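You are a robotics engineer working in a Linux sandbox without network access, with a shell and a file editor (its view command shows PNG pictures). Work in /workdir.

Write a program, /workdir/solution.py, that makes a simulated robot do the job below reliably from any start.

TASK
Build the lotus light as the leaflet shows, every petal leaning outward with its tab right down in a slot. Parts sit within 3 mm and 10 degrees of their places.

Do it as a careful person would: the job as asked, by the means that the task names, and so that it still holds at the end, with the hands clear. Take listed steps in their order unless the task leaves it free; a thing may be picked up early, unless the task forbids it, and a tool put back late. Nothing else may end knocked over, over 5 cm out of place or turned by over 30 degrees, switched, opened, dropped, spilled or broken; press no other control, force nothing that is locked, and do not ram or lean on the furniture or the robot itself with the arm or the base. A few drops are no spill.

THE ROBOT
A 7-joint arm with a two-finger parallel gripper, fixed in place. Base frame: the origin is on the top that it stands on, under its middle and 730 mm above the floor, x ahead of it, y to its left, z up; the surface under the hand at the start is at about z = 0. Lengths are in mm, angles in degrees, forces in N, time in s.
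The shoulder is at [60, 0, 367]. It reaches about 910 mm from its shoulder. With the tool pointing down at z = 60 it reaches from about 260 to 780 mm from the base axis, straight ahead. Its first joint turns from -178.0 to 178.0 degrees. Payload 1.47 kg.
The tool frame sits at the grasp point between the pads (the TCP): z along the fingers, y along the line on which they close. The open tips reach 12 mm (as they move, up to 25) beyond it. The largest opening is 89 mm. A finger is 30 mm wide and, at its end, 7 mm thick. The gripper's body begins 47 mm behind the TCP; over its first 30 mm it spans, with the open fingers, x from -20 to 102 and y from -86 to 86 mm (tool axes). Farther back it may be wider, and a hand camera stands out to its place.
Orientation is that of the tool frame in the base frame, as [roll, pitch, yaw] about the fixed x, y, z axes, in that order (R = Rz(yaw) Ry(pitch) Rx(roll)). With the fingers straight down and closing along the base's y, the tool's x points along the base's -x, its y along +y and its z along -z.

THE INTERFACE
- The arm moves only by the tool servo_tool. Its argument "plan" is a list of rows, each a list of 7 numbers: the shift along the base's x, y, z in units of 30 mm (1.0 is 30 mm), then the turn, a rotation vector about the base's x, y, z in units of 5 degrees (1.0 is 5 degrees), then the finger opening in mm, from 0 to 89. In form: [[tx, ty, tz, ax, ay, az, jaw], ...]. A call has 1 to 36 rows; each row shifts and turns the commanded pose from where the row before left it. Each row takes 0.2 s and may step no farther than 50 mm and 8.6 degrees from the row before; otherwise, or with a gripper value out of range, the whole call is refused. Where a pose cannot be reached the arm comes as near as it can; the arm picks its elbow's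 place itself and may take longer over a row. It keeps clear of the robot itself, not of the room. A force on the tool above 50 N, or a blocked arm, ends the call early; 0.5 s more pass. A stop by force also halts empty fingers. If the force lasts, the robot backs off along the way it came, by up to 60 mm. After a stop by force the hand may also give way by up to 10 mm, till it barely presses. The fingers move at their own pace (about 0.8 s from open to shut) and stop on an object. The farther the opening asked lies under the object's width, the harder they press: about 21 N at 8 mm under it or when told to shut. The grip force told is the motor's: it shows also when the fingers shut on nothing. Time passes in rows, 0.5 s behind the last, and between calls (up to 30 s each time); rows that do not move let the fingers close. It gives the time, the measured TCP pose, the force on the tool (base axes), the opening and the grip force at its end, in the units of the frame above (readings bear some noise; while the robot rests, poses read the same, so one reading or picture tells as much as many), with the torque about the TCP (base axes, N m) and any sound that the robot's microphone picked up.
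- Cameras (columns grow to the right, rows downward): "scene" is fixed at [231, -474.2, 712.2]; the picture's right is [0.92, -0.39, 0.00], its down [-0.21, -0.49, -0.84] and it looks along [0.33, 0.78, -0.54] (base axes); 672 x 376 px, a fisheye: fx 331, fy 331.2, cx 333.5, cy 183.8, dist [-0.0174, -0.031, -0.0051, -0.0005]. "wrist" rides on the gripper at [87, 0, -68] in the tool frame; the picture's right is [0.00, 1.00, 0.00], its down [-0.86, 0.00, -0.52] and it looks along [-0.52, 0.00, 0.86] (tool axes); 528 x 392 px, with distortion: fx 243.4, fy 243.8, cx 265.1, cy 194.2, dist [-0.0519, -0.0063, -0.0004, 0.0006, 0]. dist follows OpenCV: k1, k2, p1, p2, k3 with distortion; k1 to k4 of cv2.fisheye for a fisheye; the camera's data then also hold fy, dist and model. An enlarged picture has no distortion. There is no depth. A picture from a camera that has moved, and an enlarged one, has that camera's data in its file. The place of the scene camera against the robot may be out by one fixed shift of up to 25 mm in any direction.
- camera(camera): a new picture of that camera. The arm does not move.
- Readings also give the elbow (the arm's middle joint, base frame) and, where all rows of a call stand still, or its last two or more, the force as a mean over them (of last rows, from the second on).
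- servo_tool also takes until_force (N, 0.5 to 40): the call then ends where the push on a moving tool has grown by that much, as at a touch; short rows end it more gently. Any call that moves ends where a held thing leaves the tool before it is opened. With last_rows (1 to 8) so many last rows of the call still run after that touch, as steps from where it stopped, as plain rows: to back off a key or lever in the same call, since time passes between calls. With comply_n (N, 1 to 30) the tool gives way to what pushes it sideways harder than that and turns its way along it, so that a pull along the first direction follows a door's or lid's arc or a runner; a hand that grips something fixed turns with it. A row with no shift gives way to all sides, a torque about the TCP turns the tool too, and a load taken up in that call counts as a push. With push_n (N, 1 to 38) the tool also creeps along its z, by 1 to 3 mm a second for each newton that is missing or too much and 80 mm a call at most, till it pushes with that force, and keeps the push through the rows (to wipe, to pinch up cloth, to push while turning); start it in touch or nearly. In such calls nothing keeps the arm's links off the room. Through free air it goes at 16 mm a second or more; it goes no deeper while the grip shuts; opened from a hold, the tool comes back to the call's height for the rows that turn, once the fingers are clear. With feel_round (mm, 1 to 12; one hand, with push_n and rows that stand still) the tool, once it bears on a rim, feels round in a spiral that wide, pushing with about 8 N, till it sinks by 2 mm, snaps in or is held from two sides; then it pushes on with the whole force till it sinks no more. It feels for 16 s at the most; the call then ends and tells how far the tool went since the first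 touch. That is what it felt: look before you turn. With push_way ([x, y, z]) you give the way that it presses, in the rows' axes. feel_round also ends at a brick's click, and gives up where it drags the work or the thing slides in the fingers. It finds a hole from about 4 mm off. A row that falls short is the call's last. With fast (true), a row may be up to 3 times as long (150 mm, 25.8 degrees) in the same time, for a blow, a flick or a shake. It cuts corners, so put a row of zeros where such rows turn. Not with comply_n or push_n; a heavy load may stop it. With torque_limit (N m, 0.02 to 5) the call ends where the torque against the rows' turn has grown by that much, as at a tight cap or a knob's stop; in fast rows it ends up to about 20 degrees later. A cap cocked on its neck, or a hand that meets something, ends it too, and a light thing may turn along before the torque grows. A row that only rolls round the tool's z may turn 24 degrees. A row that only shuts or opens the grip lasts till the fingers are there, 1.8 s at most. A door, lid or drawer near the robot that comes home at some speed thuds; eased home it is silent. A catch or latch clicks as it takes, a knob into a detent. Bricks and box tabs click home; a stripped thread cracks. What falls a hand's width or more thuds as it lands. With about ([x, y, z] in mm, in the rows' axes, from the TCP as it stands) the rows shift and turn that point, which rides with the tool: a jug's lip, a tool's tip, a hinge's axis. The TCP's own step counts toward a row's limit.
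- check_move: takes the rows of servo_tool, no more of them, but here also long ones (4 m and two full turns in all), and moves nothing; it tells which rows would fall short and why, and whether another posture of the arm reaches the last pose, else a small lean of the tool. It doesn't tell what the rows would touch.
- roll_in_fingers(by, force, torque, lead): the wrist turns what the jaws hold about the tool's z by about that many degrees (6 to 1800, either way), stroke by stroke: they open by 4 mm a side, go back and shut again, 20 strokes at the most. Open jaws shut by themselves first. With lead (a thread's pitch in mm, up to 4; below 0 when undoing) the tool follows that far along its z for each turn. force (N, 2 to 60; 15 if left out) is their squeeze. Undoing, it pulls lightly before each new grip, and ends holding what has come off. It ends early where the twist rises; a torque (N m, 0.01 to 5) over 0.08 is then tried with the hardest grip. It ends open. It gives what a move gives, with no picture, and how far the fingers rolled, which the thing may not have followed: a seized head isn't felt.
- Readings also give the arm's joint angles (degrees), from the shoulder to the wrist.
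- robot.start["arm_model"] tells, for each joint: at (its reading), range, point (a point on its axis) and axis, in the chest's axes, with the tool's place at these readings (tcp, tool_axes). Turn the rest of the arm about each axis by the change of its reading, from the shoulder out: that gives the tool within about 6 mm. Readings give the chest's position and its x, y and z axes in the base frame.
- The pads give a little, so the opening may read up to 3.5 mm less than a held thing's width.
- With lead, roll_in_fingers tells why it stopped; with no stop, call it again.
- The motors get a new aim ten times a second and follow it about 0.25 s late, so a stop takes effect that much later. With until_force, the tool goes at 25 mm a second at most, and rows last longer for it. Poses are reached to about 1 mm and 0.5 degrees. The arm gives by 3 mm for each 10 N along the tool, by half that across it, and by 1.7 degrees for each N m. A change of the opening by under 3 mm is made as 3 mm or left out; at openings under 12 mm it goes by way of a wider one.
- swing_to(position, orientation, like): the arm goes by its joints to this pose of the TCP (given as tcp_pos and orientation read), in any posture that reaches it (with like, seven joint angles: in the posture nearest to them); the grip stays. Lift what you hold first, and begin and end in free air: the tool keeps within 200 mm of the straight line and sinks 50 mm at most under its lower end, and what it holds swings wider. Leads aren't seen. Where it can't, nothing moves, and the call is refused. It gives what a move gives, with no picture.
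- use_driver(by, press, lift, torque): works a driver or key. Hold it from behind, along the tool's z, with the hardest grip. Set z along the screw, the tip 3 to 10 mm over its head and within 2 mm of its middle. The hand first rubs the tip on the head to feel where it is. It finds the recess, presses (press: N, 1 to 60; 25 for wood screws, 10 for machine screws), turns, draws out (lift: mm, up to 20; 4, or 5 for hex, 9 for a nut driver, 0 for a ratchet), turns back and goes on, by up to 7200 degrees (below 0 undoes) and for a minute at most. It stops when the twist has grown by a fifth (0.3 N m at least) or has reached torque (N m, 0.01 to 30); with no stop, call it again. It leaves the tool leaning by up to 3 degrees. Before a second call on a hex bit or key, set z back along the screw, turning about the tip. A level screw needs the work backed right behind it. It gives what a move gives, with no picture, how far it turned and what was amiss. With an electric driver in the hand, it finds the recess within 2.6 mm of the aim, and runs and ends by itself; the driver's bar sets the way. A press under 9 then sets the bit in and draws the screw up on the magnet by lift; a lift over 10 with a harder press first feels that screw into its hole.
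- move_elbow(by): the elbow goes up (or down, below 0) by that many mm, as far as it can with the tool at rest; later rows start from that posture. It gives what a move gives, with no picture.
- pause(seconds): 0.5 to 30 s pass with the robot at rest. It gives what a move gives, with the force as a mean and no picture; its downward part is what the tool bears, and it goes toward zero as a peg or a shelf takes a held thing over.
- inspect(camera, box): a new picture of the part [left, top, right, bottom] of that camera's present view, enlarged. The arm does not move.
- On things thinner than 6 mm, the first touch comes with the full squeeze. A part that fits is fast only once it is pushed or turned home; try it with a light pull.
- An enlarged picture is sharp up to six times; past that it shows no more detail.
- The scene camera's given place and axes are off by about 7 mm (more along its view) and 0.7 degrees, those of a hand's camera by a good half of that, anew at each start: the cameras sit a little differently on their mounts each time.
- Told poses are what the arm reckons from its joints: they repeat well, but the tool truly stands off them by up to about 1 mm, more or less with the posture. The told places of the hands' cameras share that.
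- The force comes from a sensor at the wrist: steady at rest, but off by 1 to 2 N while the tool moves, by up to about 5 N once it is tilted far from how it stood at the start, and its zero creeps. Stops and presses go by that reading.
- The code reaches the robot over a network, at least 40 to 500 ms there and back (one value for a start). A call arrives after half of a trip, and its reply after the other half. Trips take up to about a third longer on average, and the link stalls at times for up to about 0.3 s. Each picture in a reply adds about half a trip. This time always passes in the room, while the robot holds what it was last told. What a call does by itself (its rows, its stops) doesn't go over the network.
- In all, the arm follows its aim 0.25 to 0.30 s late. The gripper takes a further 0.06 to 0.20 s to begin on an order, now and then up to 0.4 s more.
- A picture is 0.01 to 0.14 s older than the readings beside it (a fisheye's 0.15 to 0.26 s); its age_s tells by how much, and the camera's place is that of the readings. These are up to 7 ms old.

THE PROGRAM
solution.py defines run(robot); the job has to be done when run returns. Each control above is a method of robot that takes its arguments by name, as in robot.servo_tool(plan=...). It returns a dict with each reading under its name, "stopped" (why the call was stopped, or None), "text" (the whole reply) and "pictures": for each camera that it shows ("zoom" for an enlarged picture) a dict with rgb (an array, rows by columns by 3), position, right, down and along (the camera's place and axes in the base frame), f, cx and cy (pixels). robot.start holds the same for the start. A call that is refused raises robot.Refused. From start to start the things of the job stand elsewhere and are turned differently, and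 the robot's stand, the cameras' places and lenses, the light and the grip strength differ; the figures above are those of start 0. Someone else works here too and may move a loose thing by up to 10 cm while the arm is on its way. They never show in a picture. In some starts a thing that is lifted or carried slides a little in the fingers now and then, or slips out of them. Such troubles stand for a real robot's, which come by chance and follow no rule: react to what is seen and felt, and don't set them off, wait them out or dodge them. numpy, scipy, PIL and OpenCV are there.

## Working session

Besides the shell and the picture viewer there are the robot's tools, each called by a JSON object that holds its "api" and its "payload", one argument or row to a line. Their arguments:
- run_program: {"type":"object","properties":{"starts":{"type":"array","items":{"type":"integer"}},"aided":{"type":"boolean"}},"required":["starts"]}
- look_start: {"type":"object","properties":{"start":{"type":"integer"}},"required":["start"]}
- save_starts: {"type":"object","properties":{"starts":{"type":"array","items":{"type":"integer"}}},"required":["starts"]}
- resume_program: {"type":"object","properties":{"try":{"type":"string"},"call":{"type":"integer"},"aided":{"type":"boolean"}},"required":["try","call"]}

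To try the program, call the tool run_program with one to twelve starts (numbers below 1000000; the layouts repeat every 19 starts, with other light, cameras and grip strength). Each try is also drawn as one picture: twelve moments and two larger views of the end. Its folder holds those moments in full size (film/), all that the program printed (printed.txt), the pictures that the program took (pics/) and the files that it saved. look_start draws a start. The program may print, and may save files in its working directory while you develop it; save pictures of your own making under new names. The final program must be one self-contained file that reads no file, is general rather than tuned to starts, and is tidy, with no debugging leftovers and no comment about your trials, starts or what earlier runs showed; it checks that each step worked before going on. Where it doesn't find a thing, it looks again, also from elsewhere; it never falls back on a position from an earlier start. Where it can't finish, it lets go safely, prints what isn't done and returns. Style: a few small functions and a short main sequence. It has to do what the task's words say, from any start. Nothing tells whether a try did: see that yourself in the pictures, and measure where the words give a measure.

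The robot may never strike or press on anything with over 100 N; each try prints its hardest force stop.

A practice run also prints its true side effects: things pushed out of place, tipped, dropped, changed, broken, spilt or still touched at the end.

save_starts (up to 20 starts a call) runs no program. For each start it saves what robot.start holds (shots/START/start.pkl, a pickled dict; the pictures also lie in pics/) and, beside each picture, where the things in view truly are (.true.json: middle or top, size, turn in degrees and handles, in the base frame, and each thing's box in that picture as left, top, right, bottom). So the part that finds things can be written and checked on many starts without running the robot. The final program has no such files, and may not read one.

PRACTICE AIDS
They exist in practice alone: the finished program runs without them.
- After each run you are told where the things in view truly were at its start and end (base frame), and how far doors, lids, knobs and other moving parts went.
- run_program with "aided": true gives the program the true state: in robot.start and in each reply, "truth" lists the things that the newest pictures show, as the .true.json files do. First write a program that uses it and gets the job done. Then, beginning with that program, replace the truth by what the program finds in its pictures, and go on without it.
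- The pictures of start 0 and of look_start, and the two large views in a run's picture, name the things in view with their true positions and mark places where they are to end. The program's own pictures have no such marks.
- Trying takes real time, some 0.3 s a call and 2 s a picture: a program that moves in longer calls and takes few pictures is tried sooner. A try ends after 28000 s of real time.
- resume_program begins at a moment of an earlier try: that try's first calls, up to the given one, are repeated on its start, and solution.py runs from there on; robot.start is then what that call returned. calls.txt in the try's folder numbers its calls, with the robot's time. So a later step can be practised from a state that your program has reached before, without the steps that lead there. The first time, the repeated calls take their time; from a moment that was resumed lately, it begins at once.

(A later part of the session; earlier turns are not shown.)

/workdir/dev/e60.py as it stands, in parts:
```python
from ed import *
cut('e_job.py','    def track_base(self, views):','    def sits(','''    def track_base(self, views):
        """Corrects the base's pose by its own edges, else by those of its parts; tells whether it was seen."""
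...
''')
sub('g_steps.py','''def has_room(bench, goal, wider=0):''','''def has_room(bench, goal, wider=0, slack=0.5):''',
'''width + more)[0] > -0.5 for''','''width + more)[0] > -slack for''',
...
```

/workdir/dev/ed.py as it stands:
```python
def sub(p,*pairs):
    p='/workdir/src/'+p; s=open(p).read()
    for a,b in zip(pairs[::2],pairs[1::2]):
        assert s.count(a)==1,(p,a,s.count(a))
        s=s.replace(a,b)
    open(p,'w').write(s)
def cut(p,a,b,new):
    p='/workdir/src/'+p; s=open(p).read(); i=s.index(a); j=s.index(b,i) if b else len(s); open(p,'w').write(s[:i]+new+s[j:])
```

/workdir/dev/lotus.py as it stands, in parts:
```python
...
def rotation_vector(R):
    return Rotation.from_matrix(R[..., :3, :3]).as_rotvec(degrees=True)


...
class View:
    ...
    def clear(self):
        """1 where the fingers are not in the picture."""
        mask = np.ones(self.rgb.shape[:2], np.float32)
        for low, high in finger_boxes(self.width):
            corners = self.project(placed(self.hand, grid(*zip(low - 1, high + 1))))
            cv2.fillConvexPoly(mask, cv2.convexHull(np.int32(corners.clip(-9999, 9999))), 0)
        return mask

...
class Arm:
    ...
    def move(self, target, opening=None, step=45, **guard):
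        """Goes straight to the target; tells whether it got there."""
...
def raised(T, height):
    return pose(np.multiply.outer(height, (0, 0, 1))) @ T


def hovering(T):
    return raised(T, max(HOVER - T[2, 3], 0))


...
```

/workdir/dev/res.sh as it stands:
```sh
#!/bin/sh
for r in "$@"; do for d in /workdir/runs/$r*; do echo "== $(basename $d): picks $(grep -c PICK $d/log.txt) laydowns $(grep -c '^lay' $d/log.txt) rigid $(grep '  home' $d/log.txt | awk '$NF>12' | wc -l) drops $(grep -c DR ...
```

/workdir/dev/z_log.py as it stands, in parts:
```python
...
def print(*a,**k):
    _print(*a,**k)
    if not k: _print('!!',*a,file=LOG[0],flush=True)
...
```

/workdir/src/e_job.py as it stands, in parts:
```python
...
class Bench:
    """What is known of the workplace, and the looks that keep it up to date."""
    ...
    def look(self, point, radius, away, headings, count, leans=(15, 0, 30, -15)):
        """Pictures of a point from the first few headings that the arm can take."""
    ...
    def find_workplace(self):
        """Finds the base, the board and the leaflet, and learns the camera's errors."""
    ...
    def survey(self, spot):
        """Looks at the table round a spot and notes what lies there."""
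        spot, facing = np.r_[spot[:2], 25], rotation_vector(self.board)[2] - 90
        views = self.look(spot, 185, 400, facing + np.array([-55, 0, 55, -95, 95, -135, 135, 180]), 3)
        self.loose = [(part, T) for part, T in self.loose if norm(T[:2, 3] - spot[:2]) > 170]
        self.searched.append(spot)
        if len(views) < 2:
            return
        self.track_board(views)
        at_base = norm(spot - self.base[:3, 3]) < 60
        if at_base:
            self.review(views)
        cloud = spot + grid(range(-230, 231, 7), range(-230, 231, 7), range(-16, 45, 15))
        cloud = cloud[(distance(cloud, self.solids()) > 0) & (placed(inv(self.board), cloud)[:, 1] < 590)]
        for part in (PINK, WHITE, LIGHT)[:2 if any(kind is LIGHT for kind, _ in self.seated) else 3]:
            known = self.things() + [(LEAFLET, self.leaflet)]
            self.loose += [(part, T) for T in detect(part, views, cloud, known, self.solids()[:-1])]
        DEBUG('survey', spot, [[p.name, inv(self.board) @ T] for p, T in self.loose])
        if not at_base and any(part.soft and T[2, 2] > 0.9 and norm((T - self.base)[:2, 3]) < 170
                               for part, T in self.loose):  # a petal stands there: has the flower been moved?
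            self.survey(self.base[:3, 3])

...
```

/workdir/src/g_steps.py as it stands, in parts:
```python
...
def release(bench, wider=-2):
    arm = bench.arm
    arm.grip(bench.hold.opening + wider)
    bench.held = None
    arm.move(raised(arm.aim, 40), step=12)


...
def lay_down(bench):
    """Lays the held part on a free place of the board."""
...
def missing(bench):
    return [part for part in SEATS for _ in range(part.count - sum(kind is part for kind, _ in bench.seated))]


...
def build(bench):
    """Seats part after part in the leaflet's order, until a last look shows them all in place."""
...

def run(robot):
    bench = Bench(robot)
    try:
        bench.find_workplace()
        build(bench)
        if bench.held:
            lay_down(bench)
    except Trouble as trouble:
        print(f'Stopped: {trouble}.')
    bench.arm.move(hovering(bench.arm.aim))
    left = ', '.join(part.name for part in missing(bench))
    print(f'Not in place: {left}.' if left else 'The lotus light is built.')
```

{"api": "run_program", "payload": {
  "starts": [29,30,31,32,33,34,35,36,37,38]
}}

```text
start 29: the program ran to its end; ended at 883 s after 584 calls; force stops 0; side effects: none; picture: runs/039_start29/film.png
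truly, at the start (base frame, mm): electric tea light middle [424.0, -468.0, 25.0], turned 98.0 degrees; pink lotus petal middle [209.0, 21.0, 22.0], turned 122.0 degrees; pink lotus petal middle [314.0, -3.0, 40.0], turned -90.0 degrees; pink lotus petal middle [404.0, -3.0, 40.0], turned -90.0 degrees; pink lotus petal middle [269.0, -113.0, 40.0], turned -90.0 degrees; pink lotus petal middle [359.0, -113.0, 40.0], turned -90.0 degrees; white lotus petal middle [224.0, -690.0, 45.0], turned -90.0 degrees; white lotus petal middle [314.0, -690.0, 45.0], turned -90.0 degrees; white lotus petal middle [404.0, -690.0, 45.0], turned -90.0 degrees; white lotus petal middle [269.0, -590.0, 45.0], turned -90.0 degrees; white lotus petal middle [359.0, -590.0, 45.0], turned -90.0 degrees; lotus base middle [289.0, -350.0, 16.0], turned -90.0 degrees; lotus project board middle [324.0, -350.0, 11.0], turned -90.0 degrees; lotus leaflet middle [603.0, -311.0, 133.0], turned -90.0 degrees
truly, at the end (base frame, mm): electric tea light middle [291.0, -348.0, 37.0], turned -139.0 degrees; pink lotus petal middle [266.0, -277.0, 44.0], turned 109.0 degrees; pink lotus petal middle [270.0, -421.0, 44.0], turned -107.0 degrees; pink lotus petal middle [351.0, -302.0, 44.0], turned 37.0 degrees; pink lotus petal middle [353.0, -391.0, 44.0], turned -35.0 degrees; pink lotus petal middle [215.0, -350.0, 44.0], turned -179.0 degrees; white lotus petal middle [305.0, -389.0, 49.0], turned -71.0 degrees; white lotus petal middle [258.0, -374.0, 49.0], turned -143.0 degrees; white lotus petal middle [256.0, -323.0, 49.0], turned 145.0 degrees; white lotus petal middle [334.0, -347.0, 49.0], turned 1.0 degrees; white lotus petal middle [303.0, -307.0, 49.0], turned 74.0 degrees; lotus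 base middle [291.0, -348.0, 16.0], turned -89.0 degrees; lotus project board middle [324.0, -350.0, 11.0], turned -90.0 degrees
Looking again: the tea light has left the fingers.
The lotus light is built.

start 30: the program ran to its end; ended at 756 s after 535 calls; force stops 0; side effects: none; picture: runs/039_start30/film.png
truly, at the start (base frame, mm): electric tea light middle [447.0, -187.0, 25.0], turned 169.0 degrees; pink lotus petal middle [224.0, 197.0, 40.0], turned -90.0 degrees; pink lotus petal middle [314.0, 197.0, 40.0], turned -90.0 degrees; pink lotus petal middle [483.0, 211.0, 8.0], turned 77.0 degrees; pink lotus petal middle [269.0, 87.0, 40.0], turned -90.0 degrees; pink lotus petal middle [359.0, 87.0, 40.0], turned -90.0 degrees; white lotus petal middle [224.0, -490.0, 45.0], turned -90.0 degrees; white lotus petal middle [314.0, -490.0, 45.0], turned -90.0 degrees; white lotus petal middle [459.0, -443.0, 10.0], turned 88.0 degrees; white lotus petal middle [269.0, -390.0, 45.0], turned -90.0 degrees; white lotus petal middle [359.0, -390.0, 45.0], turned -90.0 degrees; lotus base middle [289.0, -150.0, 16.0], turned -90.0 degrees; lotus project board middle [324.0, -150.0, 11.0], turned -90.0 degrees; lotus leaflet middle [596.0, -134.0, 133.0], turned -90.0 degrees
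truly, at the end (base frame, mm): electric tea light middle [288.0, -149.0, 37.0], turned 176.0 degrees; pink lotus petal middle [349.0, -194.0, 44.0], turned -36.0 degrees; pink lotus petal middle [264.0, -221.0, 44.0], turned -108.0 degrees; pink lotus petal middle [212.0, -148.0, 44.0], turned 179.0 degrees; pink lotus petal middle [350.0, -105.0, 44.0], turned 35.0 degrees; pink lotus petal middle [265.0, -77.0, 44.0], turned 107.0 degrees; white lotus petal middle [331.0, -149.0, 49.0], turned -1.0 degrees; white lotus petal middle [302.0, -108.0, 49.0], turned 71.0 degrees; white lotus petal middle [253.0, -124.0, 49.0], turned 144.0 degrees; white lotus petal middle [301.0, -189.0, 50.0], turned -72.0 degrees; white lotus petal middle [253.0, -174.0, 49.0], turned -144.0 degrees; lotus base middle [288.0, -149.0, 16.0], turned -91.0 degrees; lotus project board middle [324.0, -150.0, 11.0], turned -90.0 degrees; lotus leaflet middle [596.0, -134.0, 133.0], turned -90.0 degrees
The lotus light is built.

start 31: the program ran to its end; ended at 720 s after 538 calls; force stops 0; side effects: none; picture: runs/039_start31/film.png
truly, at the start (base frame, mm): electric tea light middle [441.0, 116.0, 25.0], turned -45.0 degrees; pink lotus petal middle [-16.0, 333.0, 40.0], turned -45.0 degrees; pink lotus petal middle [44.0, 422.0, 22.0], turned 117.0 degrees; pink lotus petal middle [139.0, 477.0, 12.0], turned -131.0 degrees; pink lotus petal middle [93.0, 287.0, 40.0], turned -45.0 degrees; pink lotus petal middle [157.0, 351.0, 40.0], turned -45.0 degrees; white lotus petal middle [469.0, -153.0, 45.0], turned -45.0 degrees; white lotus petal middle [533.0, -89.0, 45.0], turned -45.0 degrees; white lotus petal middle [691.0, 56.0, 4.0], turned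 31.0 degrees; white lotus petal middle [431.0, -50.0, 45.0], turned -45.0 degrees; white lotus petal middle [494.0, 13.0, 45.0], turned -45.0 degrees; lotus base middle [275.0, 134.0, 16.0], turned -45.0 degrees; lotus project board middle [300.0, 158.0, 11.0], turned -45.0 degrees; lotus leaflet middle [487.0, 346.0, 133.0], turned -45.0 degrees
truly, at the end (base frame, mm): electric tea light middle [275.0, 132.0, 37.0], turned -33.0 degrees; pink lotus petal middle [350.0, 144.0, 44.0], turned 9.0 degrees; pink lotus petal middle [288.0, 207.0, 44.0], turned 81.0 degrees; pink lotus petal middle [222.0, 79.0, 44.0], turned -135.0 degrees; pink lotus petal middle [310.0, 64.0, 44.0], turned -63.0 degrees; pink lotus petal middle [208.0, 167.0, 44.0], turned 153.0 degrees; white lotus petal middle [313.0, 113.0, 50.0], turned -27.0 degrees; white lotus petal middle [269.0, 90.0, 49.0], turned -99.0 degrees; white lotus petal middle [233.0, 126.0, 49.0], turned -171.0 degrees; white lotus petal middle [305.0, 162.0, 50.0], turned 45.0 degrees; white lotus petal middle [256.0, 171.0, 49.0], turned 117.0 degrees; lotus base middle [275.0, 132.0, 16.0], turned -45.0 degrees; lotus project board middle [300.0, 158.0, 11.0], turned -45.0 degrees; lotus leaflet middle [487.0, 346.0, 133.0], turned -45.0 degrees
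The lotus light is built.

start 32: the program ran to its end; ended at 777 s after 561 calls; force stops 0; side effects: none; picture: runs/039_start32/film.png
truly, at the start (base frame, mm): electric tea light middle [425.0, -230.0, 25.0], turned -65.0 degrees; pink lotus petal middle [224.0, 197.0, 40.0], turned -90.0 degrees; pink lotus petal middle [314.0, 197.0, 40.0], turned -90.0 degrees; pink lotus petal middle [446.0, 196.0, 18.0], turned 135.0 degrees; pink lotus petal middle [269.0, 87.0, 40.0], turned -90.0 degrees; pink lotus petal middle [359.0, 87.0, 40.0], turned -90.0 degrees; white lotus petal middle [224.0, -490.0, 45.0], turned -90.0 degrees; white lotus petal middle [314.0, -490.0, 45.0], turned -90.0 degrees; white lotus petal middle [404.0, -490.0, 45.0], turned -90.0 degrees; white lotus petal middle [269.0, -390.0, 45.0], turned -90.0 degrees; white lotus petal middle [359.0, -390.0, 45.0], turned -90.0 degrees; lotus leaflet middle [597.0, -137.0, 133.0], turned -92.0 degrees; lotus project board middle [324.0, -150.0, 11.0], turned -90.0 degrees; lotus base middle [289.0, -150.0, 16.0], turned -90.0 degrees
truly, at the end (base frame, mm): electric tea light middle [288.0, -152.0, 37.0], turned -68.0 degrees; pink lotus petal middle [349.0, -197.0, 44.0], turned -36.0 degrees; pink lotus petal middle [264.0, -224.0, 44.0], turned -108.0 degrees; pink lotus petal middle [212.0, -151.0, 44.0], turned 180.0 degrees; pink lotus petal middle [350.0, -107.0, 44.0], turned 36.0 degrees; pink lotus petal middle [265.0, -80.0, 44.0], turned 108.0 degrees; white lotus petal middle [331.0, -152.0, 49.0], turned 0.0 degrees; white lotus petal middle [302.0, -111.0, 49.0], turned 72.0 degrees; white lotus petal middle [254.0, -127.0, 50.0],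 turned 144.0 degrees; white lotus petal middle [302.0, -192.0, 49.0], turned -72.0 degrees; white lotus petal middle [253.0, -177.0, 49.0], turned -144.0 degrees; lotus base middle [288.0, -152.0, 16.0], turned -90.0 degrees; lotus project board middle [324.0, -150.0, 11.0], turned -90.0 degrees; lotus leaflet middle [597.0, -137.0, 133.0], turned -92.0 degrees
The lotus light is built.

start 33: the program ran to its end; ended at 852 s after 580 calls; force stops 0; side effects: none; picture: runs/039_start33/film.png
truly, at the start (base frame, mm): electric tea light middle [418.0, -193.0, 25.0], turned 158.0 degrees; pink lotus petal middle [224.0, 197.0, 40.0], turned -90.0 degrees; pink lotus petal middle [314.0, 197.0, 40.0], turned -90.0 degrees; pink lotus petal middle [467.0, 205.0, 10.0], turned 111.0 degrees; pink lotus petal middle [269.0, 87.0, 40.0], turned -90.0 degrees; pink lotus petal middle [359.0, 87.0, 40.0], turned -90.0 degrees; white lotus petal middle [224.0, -490.0, 45.0], turned -90.0 degrees; white lotus petal middle [314.0, -490.0, 45.0], turned -90.0 degrees; white lotus petal middle [404.0, -490.0, 45.0], turned -90.0 degrees; white lotus petal middle [269.0, -390.0, 45.0], turned -90.0 degrees; white lotus petal middle [359.0, -390.0, 45.0], turned -90.0 degrees; lotus leaflet middle [598.0, -122.0, 133.0], turned -88.0 degrees; lotus project board middle [324.0, -150.0, 11.0], turned -90.0 degrees; lotus base middle [289.0, -150.0, 16.0], turned -90.0 degrees
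truly, at the end (base frame, mm): electric tea light middle [289.0, -150.0, 37.0], turned 148.0 degrees; pink lotus petal middle [350.0, -195.0, 44.0], turned -36.0 degrees; pink lotus petal middle [266.0, -222.0, 44.0], turned -108.0 degrees; pink lotus petal middle [266.0, -78.0, 44.0], turned 108.0 degrees; pink lotus petal middle [351.0, -105.0, 44.0], turned 36.0 degrees; pink lotus petal middle [213.0, -150.0, 44.0], turned 180.0 degrees; white lotus petal middle [332.0, -150.0, 49.0], turned 0.0 degrees; white lotus petal middle [303.0, -110.0, 50.0], turned 72.0 degrees; white lotus petal middle [255.0, -125.0, 50.0], turned 144.0 degrees; white lotus petal middle [302.0, -190.0, 50.0], turned -72.0 degrees; white lotus petal middle [255.0, -174.0, 50.0], turned -144.0 degrees; lotus base middle [289.0, -150.0, 16.0], turned -90.0 degrees; lotus project board middle [324.0, -150.0, 11.0], turned -90.0 degrees; lotus leaflet middle [598.0, -122.0, 133.0], turned -88.0 degrees
Looking again: the pink petal has left the fingers.
The lotus light is built.

start 34: the program ran to its end; ended at 949 s after 677 calls; force stops 0; side effects: none; picture: runs/039_start34/film.png
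truly, at the start (base frame, mm): electric tea light middle [415.0, -145.0, 25.0], turned 139.0 degrees; pink lotus petal middle [224.0, 247.0, 40.0], turned -90.0 degrees; pink lotus petal middle [314.0, 247.0, 40.0], turned -90.0 degrees; pink lotus petal middle [404.0, 247.0, 40.0], turned -90.0 degrees; pink lotus petal middle [269.0, 137.0, 40.0], turned -90.0 degrees; pink lotus petal middle [359.0, 137.0, 40.0], turned -90.0 degrees; white lotus petal middle [224.0, -440.0, 45.0], turned -90.0 degrees; white lotus petal middle [314.0, -440.0, 45.0], turned -90.0 degrees; white lotus petal middle [404.0, -440.0, 45.0], turned -90.0 degrees; white lotus petal middle [269.0, -340.0, 45.0], turned -90.0 degrees; white lotus petal middle [359.0, -340.0, 45.0], turned -90.0 degrees; lotus base middle [289.0, -100.0, 16.0], turned -90.0 degrees; lotus project board middle [324.0, -100.0, 11.0], turned -90.0 degrees
truly, at the end (base frame, mm): electric tea light middle [288.0, -101.0, 37.0], turned 60.0 degrees; pink lotus petal middle [349.0, -145.0, 44.0], turned -36.0 degrees; pink lotus petal middle [264.0, -173.0, 44.0], turned -108.0 degrees; pink lotus petal middle [211.0, -101.0, 44.0], turned -180.0 degrees; pink lotus petal middle [348.0, -56.0, 44.0], turned 36.0 degrees; pink lotus petal middle [263.0, -29.0, 44.0], turned 108.0 degrees; white lotus petal middle [330.0, -101.0, 49.0], turned 0.0 degrees; white lotus petal middle [301.0, -60.0, 49.0], turned 72.0 degrees; white lotus petal middle [252.0, -75.0, 49.0], turned 144.0 degrees; white lotus petal middle [301.0, -141.0, 49.0], turned -72.0 degrees; white lotus petal middle [253.0, -126.0, 49.0], turned -144.0 degrees; lotus base middle [287.0, -101.0, 16.0], turned -90.0 degrees; lotus project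 board middle [324.0, -100.0, 11.0], turned -90.0 degrees; lotus leaflet middle [597.0, -93.0, 133.0], turned -91.0 degrees
Looking again: the pink petal has slid in the fingers.
Looking again: the white petal has left the fingers.
The lotus light is built.

start 35: the program ran to its end; ended at 741 s after 582 calls; force stops 0; side effects: none; picture: runs/039_start35/film.png
truly, at the start (base frame, mm): electric tea light middle [450.0, -67.0, 25.0], turned -7.0 degrees; pink lotus petal middle [224.0, 347.0, 40.0], turned -90.0 degrees; pink lotus petal middle [321.0, 326.0, 18.0], turned 85.0 degrees; pink lotus petal middle [404.0, 347.0, 40.0], turned -90.0 degrees; pink lotus petal middle [269.0, 237.0, 40.0], turned -90.0 degrees; pink lotus petal middle [359.0, 237.0, 40.0], turned -90.0 degrees; white lotus petal middle [140.0, -318.0, 6.0], turned 168.0 degrees; white lotus petal middle [314.0, -340.0, 45.0], turned -90.0 degrees; white lotus petal middle [404.0, -340.0, 45.0], turned -90.0 degrees; white lotus petal middle [269.0, -240.0, 45.0], turned -90.0 degrees; white lotus petal middle [359.0, -240.0, 45.0], turned -90.0 degrees; lotus leaflet middle [601.0, 5.0, 133.0], turned -89.0 degrees; lotus project board middle [324.0, 0.0, 11.0], turned -90.0 degrees; lotus base middle [289.0, 0.0, 16.0], turned -90.0 degrees
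truly, at the end (base frame, mm): electric tea light middle [290.0, -3.0, 37.0], turned -23.0 degrees; pink lotus petal middle [349.0, -51.0, 44.0], turned -39.0 degrees; pink lotus petal middle [214.0, 1.0, 44.0], turned 177.0 degrees; pink lotus petal middle [271.0, 70.0, 44.0], turned 105.0 degrees; pink lotus petal middle [354.0, 38.0, 44.0], turned 33.0 degrees; pink lotus petal middle [262.0, -74.0, 44.0], turned -111.0 degrees; white lotus petal middle [256.0, 24.0, 49.0], turned 141.0 degrees; white lotus petal middle [254.0, -26.0, 49.0], turned -147.0 degrees; white lotus petal middle [305.0, 37.0, 49.0], turned 69.0 degrees; white lotus petal middle [333.0, -5.0, 49.0], turned -3.0 degrees; white lotus petal middle [301.0, -44.0, 49.0], turned -75.0 degrees; lotus base middle [290.0, -3.0, 16.0], turned -93.0 degrees; lotus project board middle [324.0, 0.0, 11.0], turned -90.0 degrees; lotus leaflet middle [601.0, 5.0, 133.0], turned -89.0 degrees
Looking again: the white petal has left the fingers.
Looking again: the white petal does not sit right.
The lotus light is built.

start 36: the program ran to its end; ended at 717 s after 568 calls; force stops 0; side effects: none; picture: runs/039_start36/film.png
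truly, at the start (base frame, mm): electric tea light middle [406.0, -157.0, 25.0], turned -91.0 degrees; pink lotus petal middle [224.0, 247.0, 40.0], turned -90.0 degrees; pink lotus petal middle [310.0, 241.0, 21.0], turned 60.0 degrees; pink lotus petal middle [450.0, 283.0, 14.0], turned -155.0 degrees; pink lotus petal middle [269.0, 137.0, 40.0], turned -90.0 degrees; pink lotus petal middle [359.0, 137.0, 40.0], turned -90.0 degrees; white lotus petal middle [224.0, -440.0, 45.0], turned -90.0 degrees; white lotus petal middle [314.0, -440.0, 45.0], turned -90.0 degrees; white lotus petal middle [404.0, -440.0, 45.0], turned -90.0 degrees; white lotus petal middle [269.0, -340.0, 45.0], turned -90.0 degrees; white lotus petal middle [359.0, -340.0, 45.0], turned -90.0 degrees; lotus base middle [289.0, -100.0, 16.0], turned -90.0 degrees; lotus project board middle [324.0, -100.0, 11.0], turned -90.0 degrees
truly, at the end (base frame, mm): electric tea light middle [289.0, -100.0, 37.0], turned -82.0 degrees; pink lotus petal middle [352.0, -143.0, 44.0], turned -35.0 degrees; pink lotus petal middle [266.0, -28.0, 44.0], turned 109.0 degrees; pink lotus petal middle [214.0, -100.0, 44.0], turned -179.0 degrees; pink lotus petal middle [351.0, -54.0, 44.0], turned 37.0 degrees; pink lotus petal middle [267.0, -172.0, 44.0], turned -107.0 degrees; white lotus petal middle [333.0, -99.0, 49.0], turned 1.0 degrees; white lotus petal middle [302.0, -59.0, 49.0], turned 73.0 degrees; white lotus petal middle [255.0, -75.0, 49.0], turned 145.0 degrees; white lotus petal middle [303.0, -140.0, 49.0], turned -71.0 degrees; white lotus petal middle [255.0, -125.0, 49.0], turned -143.0 degrees; lotus base middle [290.0, -100.0, 16.0], turned -89.0 degrees; lotus project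 board middle [324.0, -100.0, 11.0], turned -90.0 degrees; lotus leaflet middle [597.0, -133.0, 133.0], turned -89.0 degrees
Looking again: the white petal has left the fingers.
The lotus light is built.

start 37: the program ran to its end; ended at 814 s after 584 calls; force stops 0; side effects: none; picture: runs/039_start37/film.png
truly, at the start (base frame, mm): electric tea light middle [418.0, 66.0, 25.0], turned -165.0 degrees; pink lotus petal middle [141.0, 468.0, 4.0], turned -110.0 degrees; pink lotus petal middle [315.0, 459.0, 10.0], turned -4.0 degrees; pink lotus petal middle [404.0, 497.0, 40.0], turned -90.0 degrees; pink lotus petal middle [269.0, 387.0, 40.0], turned -90.0 degrees; pink lotus petal middle [359.0, 387.0, 40.0], turned -90.0 degrees; white lotus petal middle [224.0, -190.0, 45.0], turned -90.0 degrees; white lotus petal middle [314.0, -190.0, 45.0], turned -90.0 degrees; white lotus petal middle [504.0, -162.0, 6.0], turned 18.0 degrees; white lotus petal middle [269.0, -90.0, 45.0], turned -90.0 degrees; white lotus petal middle [359.0, -90.0, 45.0], turned -90.0 degrees; lotus leaflet middle [598.0, 169.0, 133.0], turned -89.0 degrees; lotus project board middle [324.0, 150.0, 11.0], turned -90.0 degrees; lotus base middle [289.0, 150.0, 16.0], turned -90.0 degrees
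truly, at the end (base frame, mm): electric tea light middle [288.0, 150.0, 37.0], turned -171.0 degrees; pink lotus petal middle [265.0, 78.0, 44.0], turned -108.0 degrees; pink lotus petal middle [212.0, 149.0, 44.0], turned -180.0 degrees; pink lotus petal middle [264.0, 222.0, 44.0], turned 108.0 degrees; pink lotus petal middle [349.0, 194.0, 44.0], turned 36.0 degrees; pink lotus petal middle [349.0, 105.0, 44.0], turned -36.0 degrees; white lotus petal middle [331.0, 150.0, 49.0], turned 0.0 degrees; white lotus petal middle [302.0, 109.0, 49.0], turned -72.0 degrees; white lotus petal middle [254.0, 125.0, 49.0], turned -144.0 degrees; white lotus petal middle [301.0, 191.0, 49.0], turned 72.0 degrees; white lotus petal middle [253.0, 175.0, 49.0], turned 144.0 degrees; lotus base middle [288.0, 150.0, 16.0], turned -90.0 degrees; lotus project board middle [324.0, 150.0, 11.0], turned -90.0 degrees
Looking again: the tea light is no longer where it was.
The lotus light is built.

start 38: the program ran to its end; ended at 799 s after 613 calls; force stops 0; side effects: none; picture: runs/039_start38/film.png
truly, at the start (base frame, mm): electric tea light middle [407.0, -196.0, 25.0], turned -118.0 degrees; pink lotus petal middle [224.0, 297.0, 40.0], turned -90.0 degrees; pink lotus petal middle [314.0, 297.0, 40.0], turned -90.0 degrees; pink lotus petal middle [404.0, 297.0, 40.0], turned -90.0 degrees; pink lotus petal middle [269.0, 187.0, 40.0], turned -90.0 degrees; pink lotus petal middle [359.0, 187.0, 40.0], turned -90.0 degrees; white lotus petal middle [224.0, -390.0, 45.0], turned -90.0 degrees; white lotus petal middle [314.0, -390.0, 45.0], turned -90.0 degrees; white lotus petal middle [505.0, -340.0, 6.0], turned 44.0 degrees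; white lotus petal middle [269.0, -290.0, 45.0], turned -90.0 degrees; white lotus petal middle [359.0, -290.0, 45.0], turned -90.0 degrees; lotus base middle [289.0, -50.0, 16.0], turned -90.0 degrees; lotus project board middle [324.0, -50.0, 11.0], turned -90.0 degrees; lotus leaflet middle [589.0, -50.0, 133.0], turned -90.0 degrees
truly, at the end (base frame, mm): electric tea light middle [289.0, -51.0, 37.0], turned -122.0 degrees; pink lotus petal middle [350.0, -95.0, 44.0], turned -36.0 degrees; pink lotus petal middle [265.0, -123.0, 44.0], turned -108.0 degrees; pink lotus petal middle [213.0, -50.0, 44.0], turned -180.0 degrees; pink lotus petal middle [350.0, -6.0, 44.0], turned 36.0 degrees; pink lotus petal middle [266.0, 22.0, 44.0], turned 108.0 degrees; white lotus petal middle [331.0, -50.0, 49.0], turned 0.0 degrees; white lotus petal middle [302.0, -91.0, 49.0], turned -72.0 degrees; white lotus petal middle [254.0, -76.0, 49.0], turned -144.0 degrees; white lotus petal middle [254.0, -26.0, 49.0], turned 144.0 degrees; white lotus petal middle [302.0, -10.0, 49.0], turned 72.0 degrees; lotus base middle [289.0, -51.0, 16.0], turned -90.0 degrees; lotus project board middle [324.0, -50.0, 11.0], turned -90.0 degrees; lotus leaflet middle [589.0, -50.0, 133.0], turned -90.0 degrees
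Looking again: the white petal has left the fingers.
Looking again: the white petal is no longer where it was.
The lotus light is built.
```

```bash
cd /workdir; sh dev/res.sh 039; ls runs/039_start29 | grep -v "^v[0-9]"; cat runs/039_start29/printed.txt | tail -5; du -sh runs; df -h /workdir | tail -1
```

```text
== 039_start29: picks 13 laydowns 1 rigid 3 drops 0 t 878.80
34:!! the tea light has left the fingers.
596:!! The lotus light is built.
== 039_start30: picks 12 laydowns 1 rigid 3 drops 0 t 751.30
563:!! The lotus light is built.
== 039_start31: picks 13 laydowns 2 rigid 2 drops 0 t 716.40
610:!! The lotus light is built.
== 039_start32: picks 12 laydowns 1 rigid 3 drops 0 t 771.50
332:SWING True [ 13. -50.   0. 135.  74.  -2. -50.] [ -5.  -3.  25. 115. 112. -36. -64.] [-36. -38.   1. 126. -83. -47. 111.] None
630:!! The lotus light is built.
== 039_start33: picks 13 laydowns 1 rigid 3 drops 0 t 847.50
234:!! the pink petal has left the fingers.
601:!! The lotus light is built.
== 039_start34: picks 14 laydowns 2 rigid 4 drops 0 t 945.60
323:!! the pink petal has slid in the fingers.
600:!! the white petal has left the fingers.
665:!! The lotus light is built.
== 039_start35: picks 13 laydowns 1 rigid 3 drops 0 t 737.50
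360:!! the white petal has left the fingers.
424:!! the white petal does not sit right.
627:!! The lotus light is built.
== 039_start36: picks 13 laydowns 1 rigid 3 drops 0 t 713.30
389:!! the white petal has left the fingers.
596:!! The lotus light is built.
== 039_start37: picks 15 laydowns 3 rigid 3 drops 0 t 810.30
30:!! the tea light is no longer where it was.
611:!! The lotus light is built.
== 039_start38: picks 15 laydowns 2 rigid 2 drops 0 t 795.80
368:!! the white petal has left the fingers.
531:!! the white petal is no longer where it was.
615:!! The lotus light is built.
calls.txt
film
film.png
log.txt
pics
printed.txt
solution.py
state.pkl
Looking again: the tea light has left the fingers.
The lotus light is built.
11G	runs
/dev/vda        252G   12G   70G  15% /
```

View /workdir/runs/039_start35/film.png

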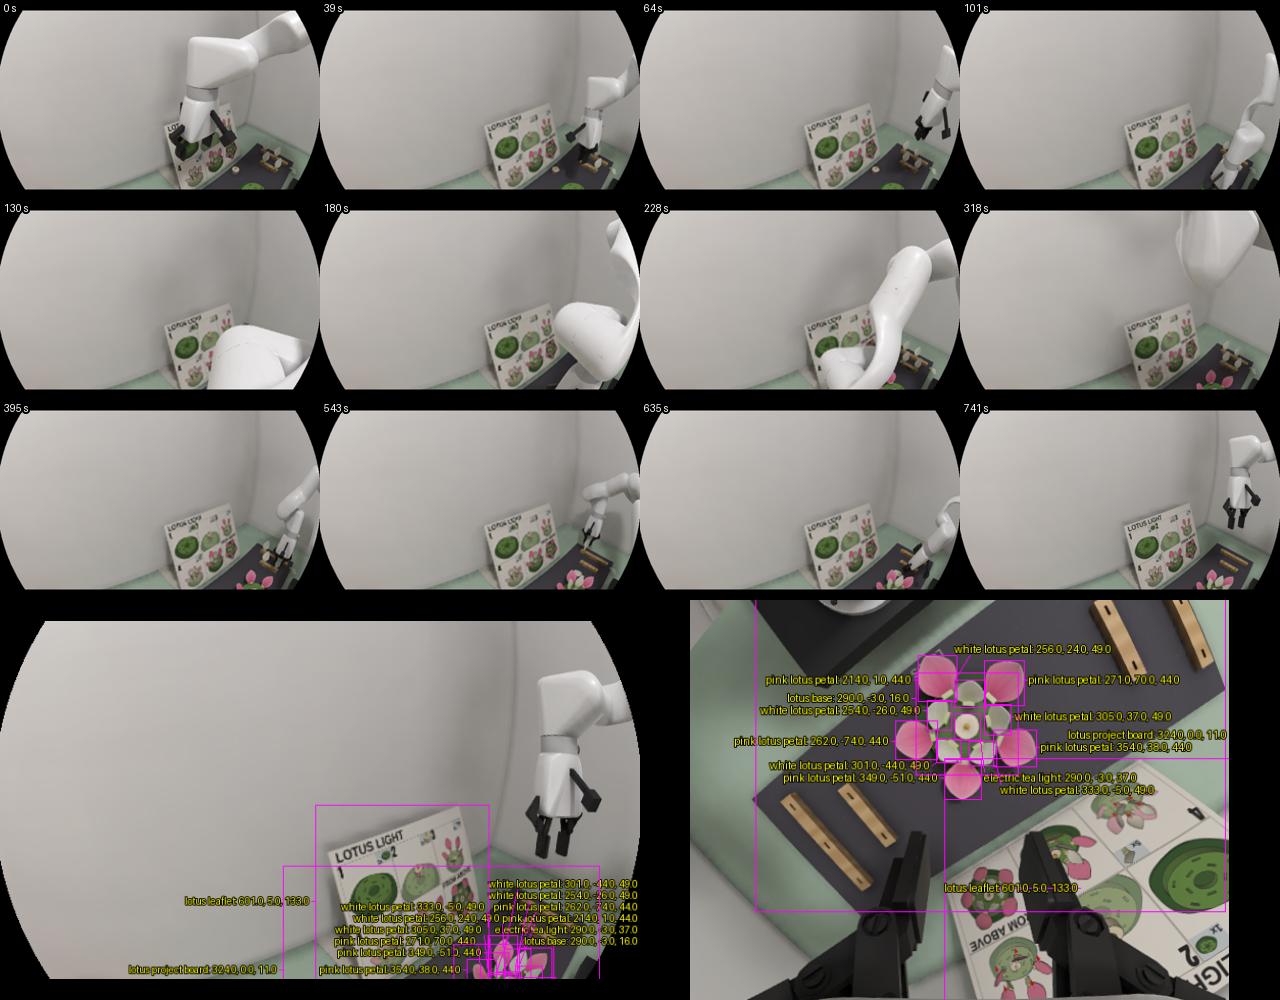

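```bash
cd /workdir; cp -r src src_v039; cd dev; cat > e61.py <<'EOF'
from ed import *
sub('e_job.py','''        """Looks at the table round a spot and notes what lies there."""
        spot, facing = np.r_[spot[:2], 25], rotation_vector(self.board)[2] - 90
        views = self.look(spot, 185, 400, facing + np.array([-55, 0, 55, -95, 95, -135, 135, 180]), 3)
''','''        """Looks at the table round a spot and notes what lies there; after setbacks, from other sides."""
        spot, facing = np.r_[spot[:2], 25], rotation_vector(self.board)[2] - 90 + 67 * max(0, self.setbacks - 1)
        views = self.look(spot, 185, 400, facing + np.array([-55, 0, 55, -95, 95, -135, 135, 180]), 3)
''')
cut('g_steps.py','def run(robot):',None,'''def withdraw(bench):
    """Sets down what is still held, on a free place or else right where it is, and takes the hand clear."""
    arm = bench.arm
    if bench.held:
        with suppress(Trouble):
            lay_down(bench)
    if bench.held:
        arm.move(raised(arm.aim, -arm.aim[2, 3]), until_force=2)
        release(bench)
    arm.move(hovering(arm.aim))


def run(robot):
    bench = Bench(robot)
    try:
        bench.find_workplace()
        build(bench)
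    except (Trouble, robot.Refused) as trouble:
        print(f'Stopped: {trouble}.')
    withdraw(bench)
    left = ', '.join(part.name for part in missing(bench))
    print(f'Not in place: {left}.' if left else 'The lotus light is built.')
''')
EOF
python e61.py; cd ..; sh dev/build.sh z_full.py; awk 'length>120' src/*.py | grep -v DEBUG | wc -l; sh dev/f.sh 039_start35 395 440
```

```text
9
== 039_start35
395: foot [-0.13 0.1 11.05]<[-1.5 -0.2 -0.7] [0.40 -0.50 -0.20]
397:photo 101 499.20 [304.8 -47.5 86.2]<[116.7 -5.3 176. ]
398: held [-0.14 -0.09 0.13]<[-0.4 0. -0.3] 0.84 33.80 3.40
399: base [ 0.05 0.18 -0.11]<[ 0.1 -0. 0. ] 0.95
400: foot [-0.04 0.95 2.4 ]<[-0.6 0.3 -0.4] [0.30 -0.60 -0.40]
402:photo 102 500.20 [304.1 -46.9 86. ]<[117.3 -4.9 175.8]
403: held [-0.04 0.04 0.09]<[-0.2 -0.1 0. ] 0.85 33.80 3.30
404: base [ 0.09 -0.15 -0.09]<[ 0. -0. 0.] 0.96
405: foot [-0.5 0.46 2.29]<[-0.2 -0.2 -0.1] [0.00 -0.40 -0.30]
407:photo 103 502.00 [304. -48.3 79.6]<[117.2 -4.9 175.8]
408: held [-0.02 -0.06 -0.01]<[-0. -0.3 -0.1] 0.80 33.80 3.50
409: base [-0.29 0.04 0.01]<[0.1 0. 0. ] 0.94
410: foot [ 0.63 0. -4.13]<[-0.4 -0.4 -0.2] [0.10 -0.30 -0.20]
411: move 504.00 short by [ 0.59 -0.35 0.39] stopped in row 4: force
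413:photo 104 504.00 [304.5 -48.5 68.5]<[117.8 -5.2 175.3]
414: held [ 0.31 -0.26 0.66]<[-0.3 -0.3 -0.6] 0.84 33.80 3.60
415: base [ 0.14 0.02 -0.02]<[-0.1 -0. -0. ] 0.95
416: foot [ 1.08 0.28 -14.45]<[-0.2 -0.4 -0.3] [0.30 -0.40 -0.10]
417: home [ 0.8 0.35 -0.45]<[-0.2 -0.4 -0.3] [0.30 -0.40 -0.10] 33.80 3.60
418:photo 105 506.80 [304.3 -48.3 109. ]<[117.8 -5.2 175.2]
419: base [-1.27 1.8 -0.29]<[-0.3 0. 0. ] 0.55
420: base [-1.68 1.21 0.44]<[-1.8 -0.1 -0. ] 0.50
421: base [-2.63 -0.04 -0.02]<[-4.3 -0. -0. ] 0.45
422: base [-1.67 1.22 0.44]<[-1.8 -0.1 -0. ] 0.50
423: sits white petal [ 0.7 -2.69 0.21]<[-1.7 1.6 -0.1] 0.87
424:!! Looking again: the white petal does not sit right.
425:photo 106 513.60 [370.9 56.2 328.4]<[ 34.9 14.9 -179.9]
426:photo 107 515.20 [288.7 98.1 328. ]<[ 90.3 14.9 179.8]
427:photo 108 519.00 [342.8 -39.3 336.8]<[144.8 -14.9 179.8]
428: base [-1.94 1.96 -0.1 ]<[-1.7 0. 0. ] 0.69
429: sits tea light [-0.69 0.37 -0.32]<[ 0.1 1. -0. ] 0.89
430: sits pink petal [ 0.06 -0.04 0.14]<[-0.2 -0.1 -0.1] 0.92
431: sits pink petal [ 0.2 0.48 -0.16]<[-0.3 -0.7 0.4] 0.87
432: sits pink petal [ 0.22 -0.21 -0.04]<[ 0.2 -0.8 1.1] 0.90
433: sits pink petal [-0.06 0. 0.21]<[ 0.3 -0.1 0.1] 0.94
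434: sits pink petal [ 0.06 -0.06 0.1 ]<[-0. -0.2 -0.3] 0.95
435: sits white petal [-0.02 0.42 0.06]<[0.2 1.6 0.1] 0.91
436: sits white petal [0.23 0.4 0.44]<[ 0.1 1.2 -0.3] 0.83
439:PICK white petal [ 80.2 -331.23 22.59]<[-89.5 2.1 0. ] hold 0 [ 6. 0. 14.62]<[ 0. -5. 0.] lean 7.12 48.41
440: reach 1 True [-68. 52. 39. 74. 154. -68. 60.]
```

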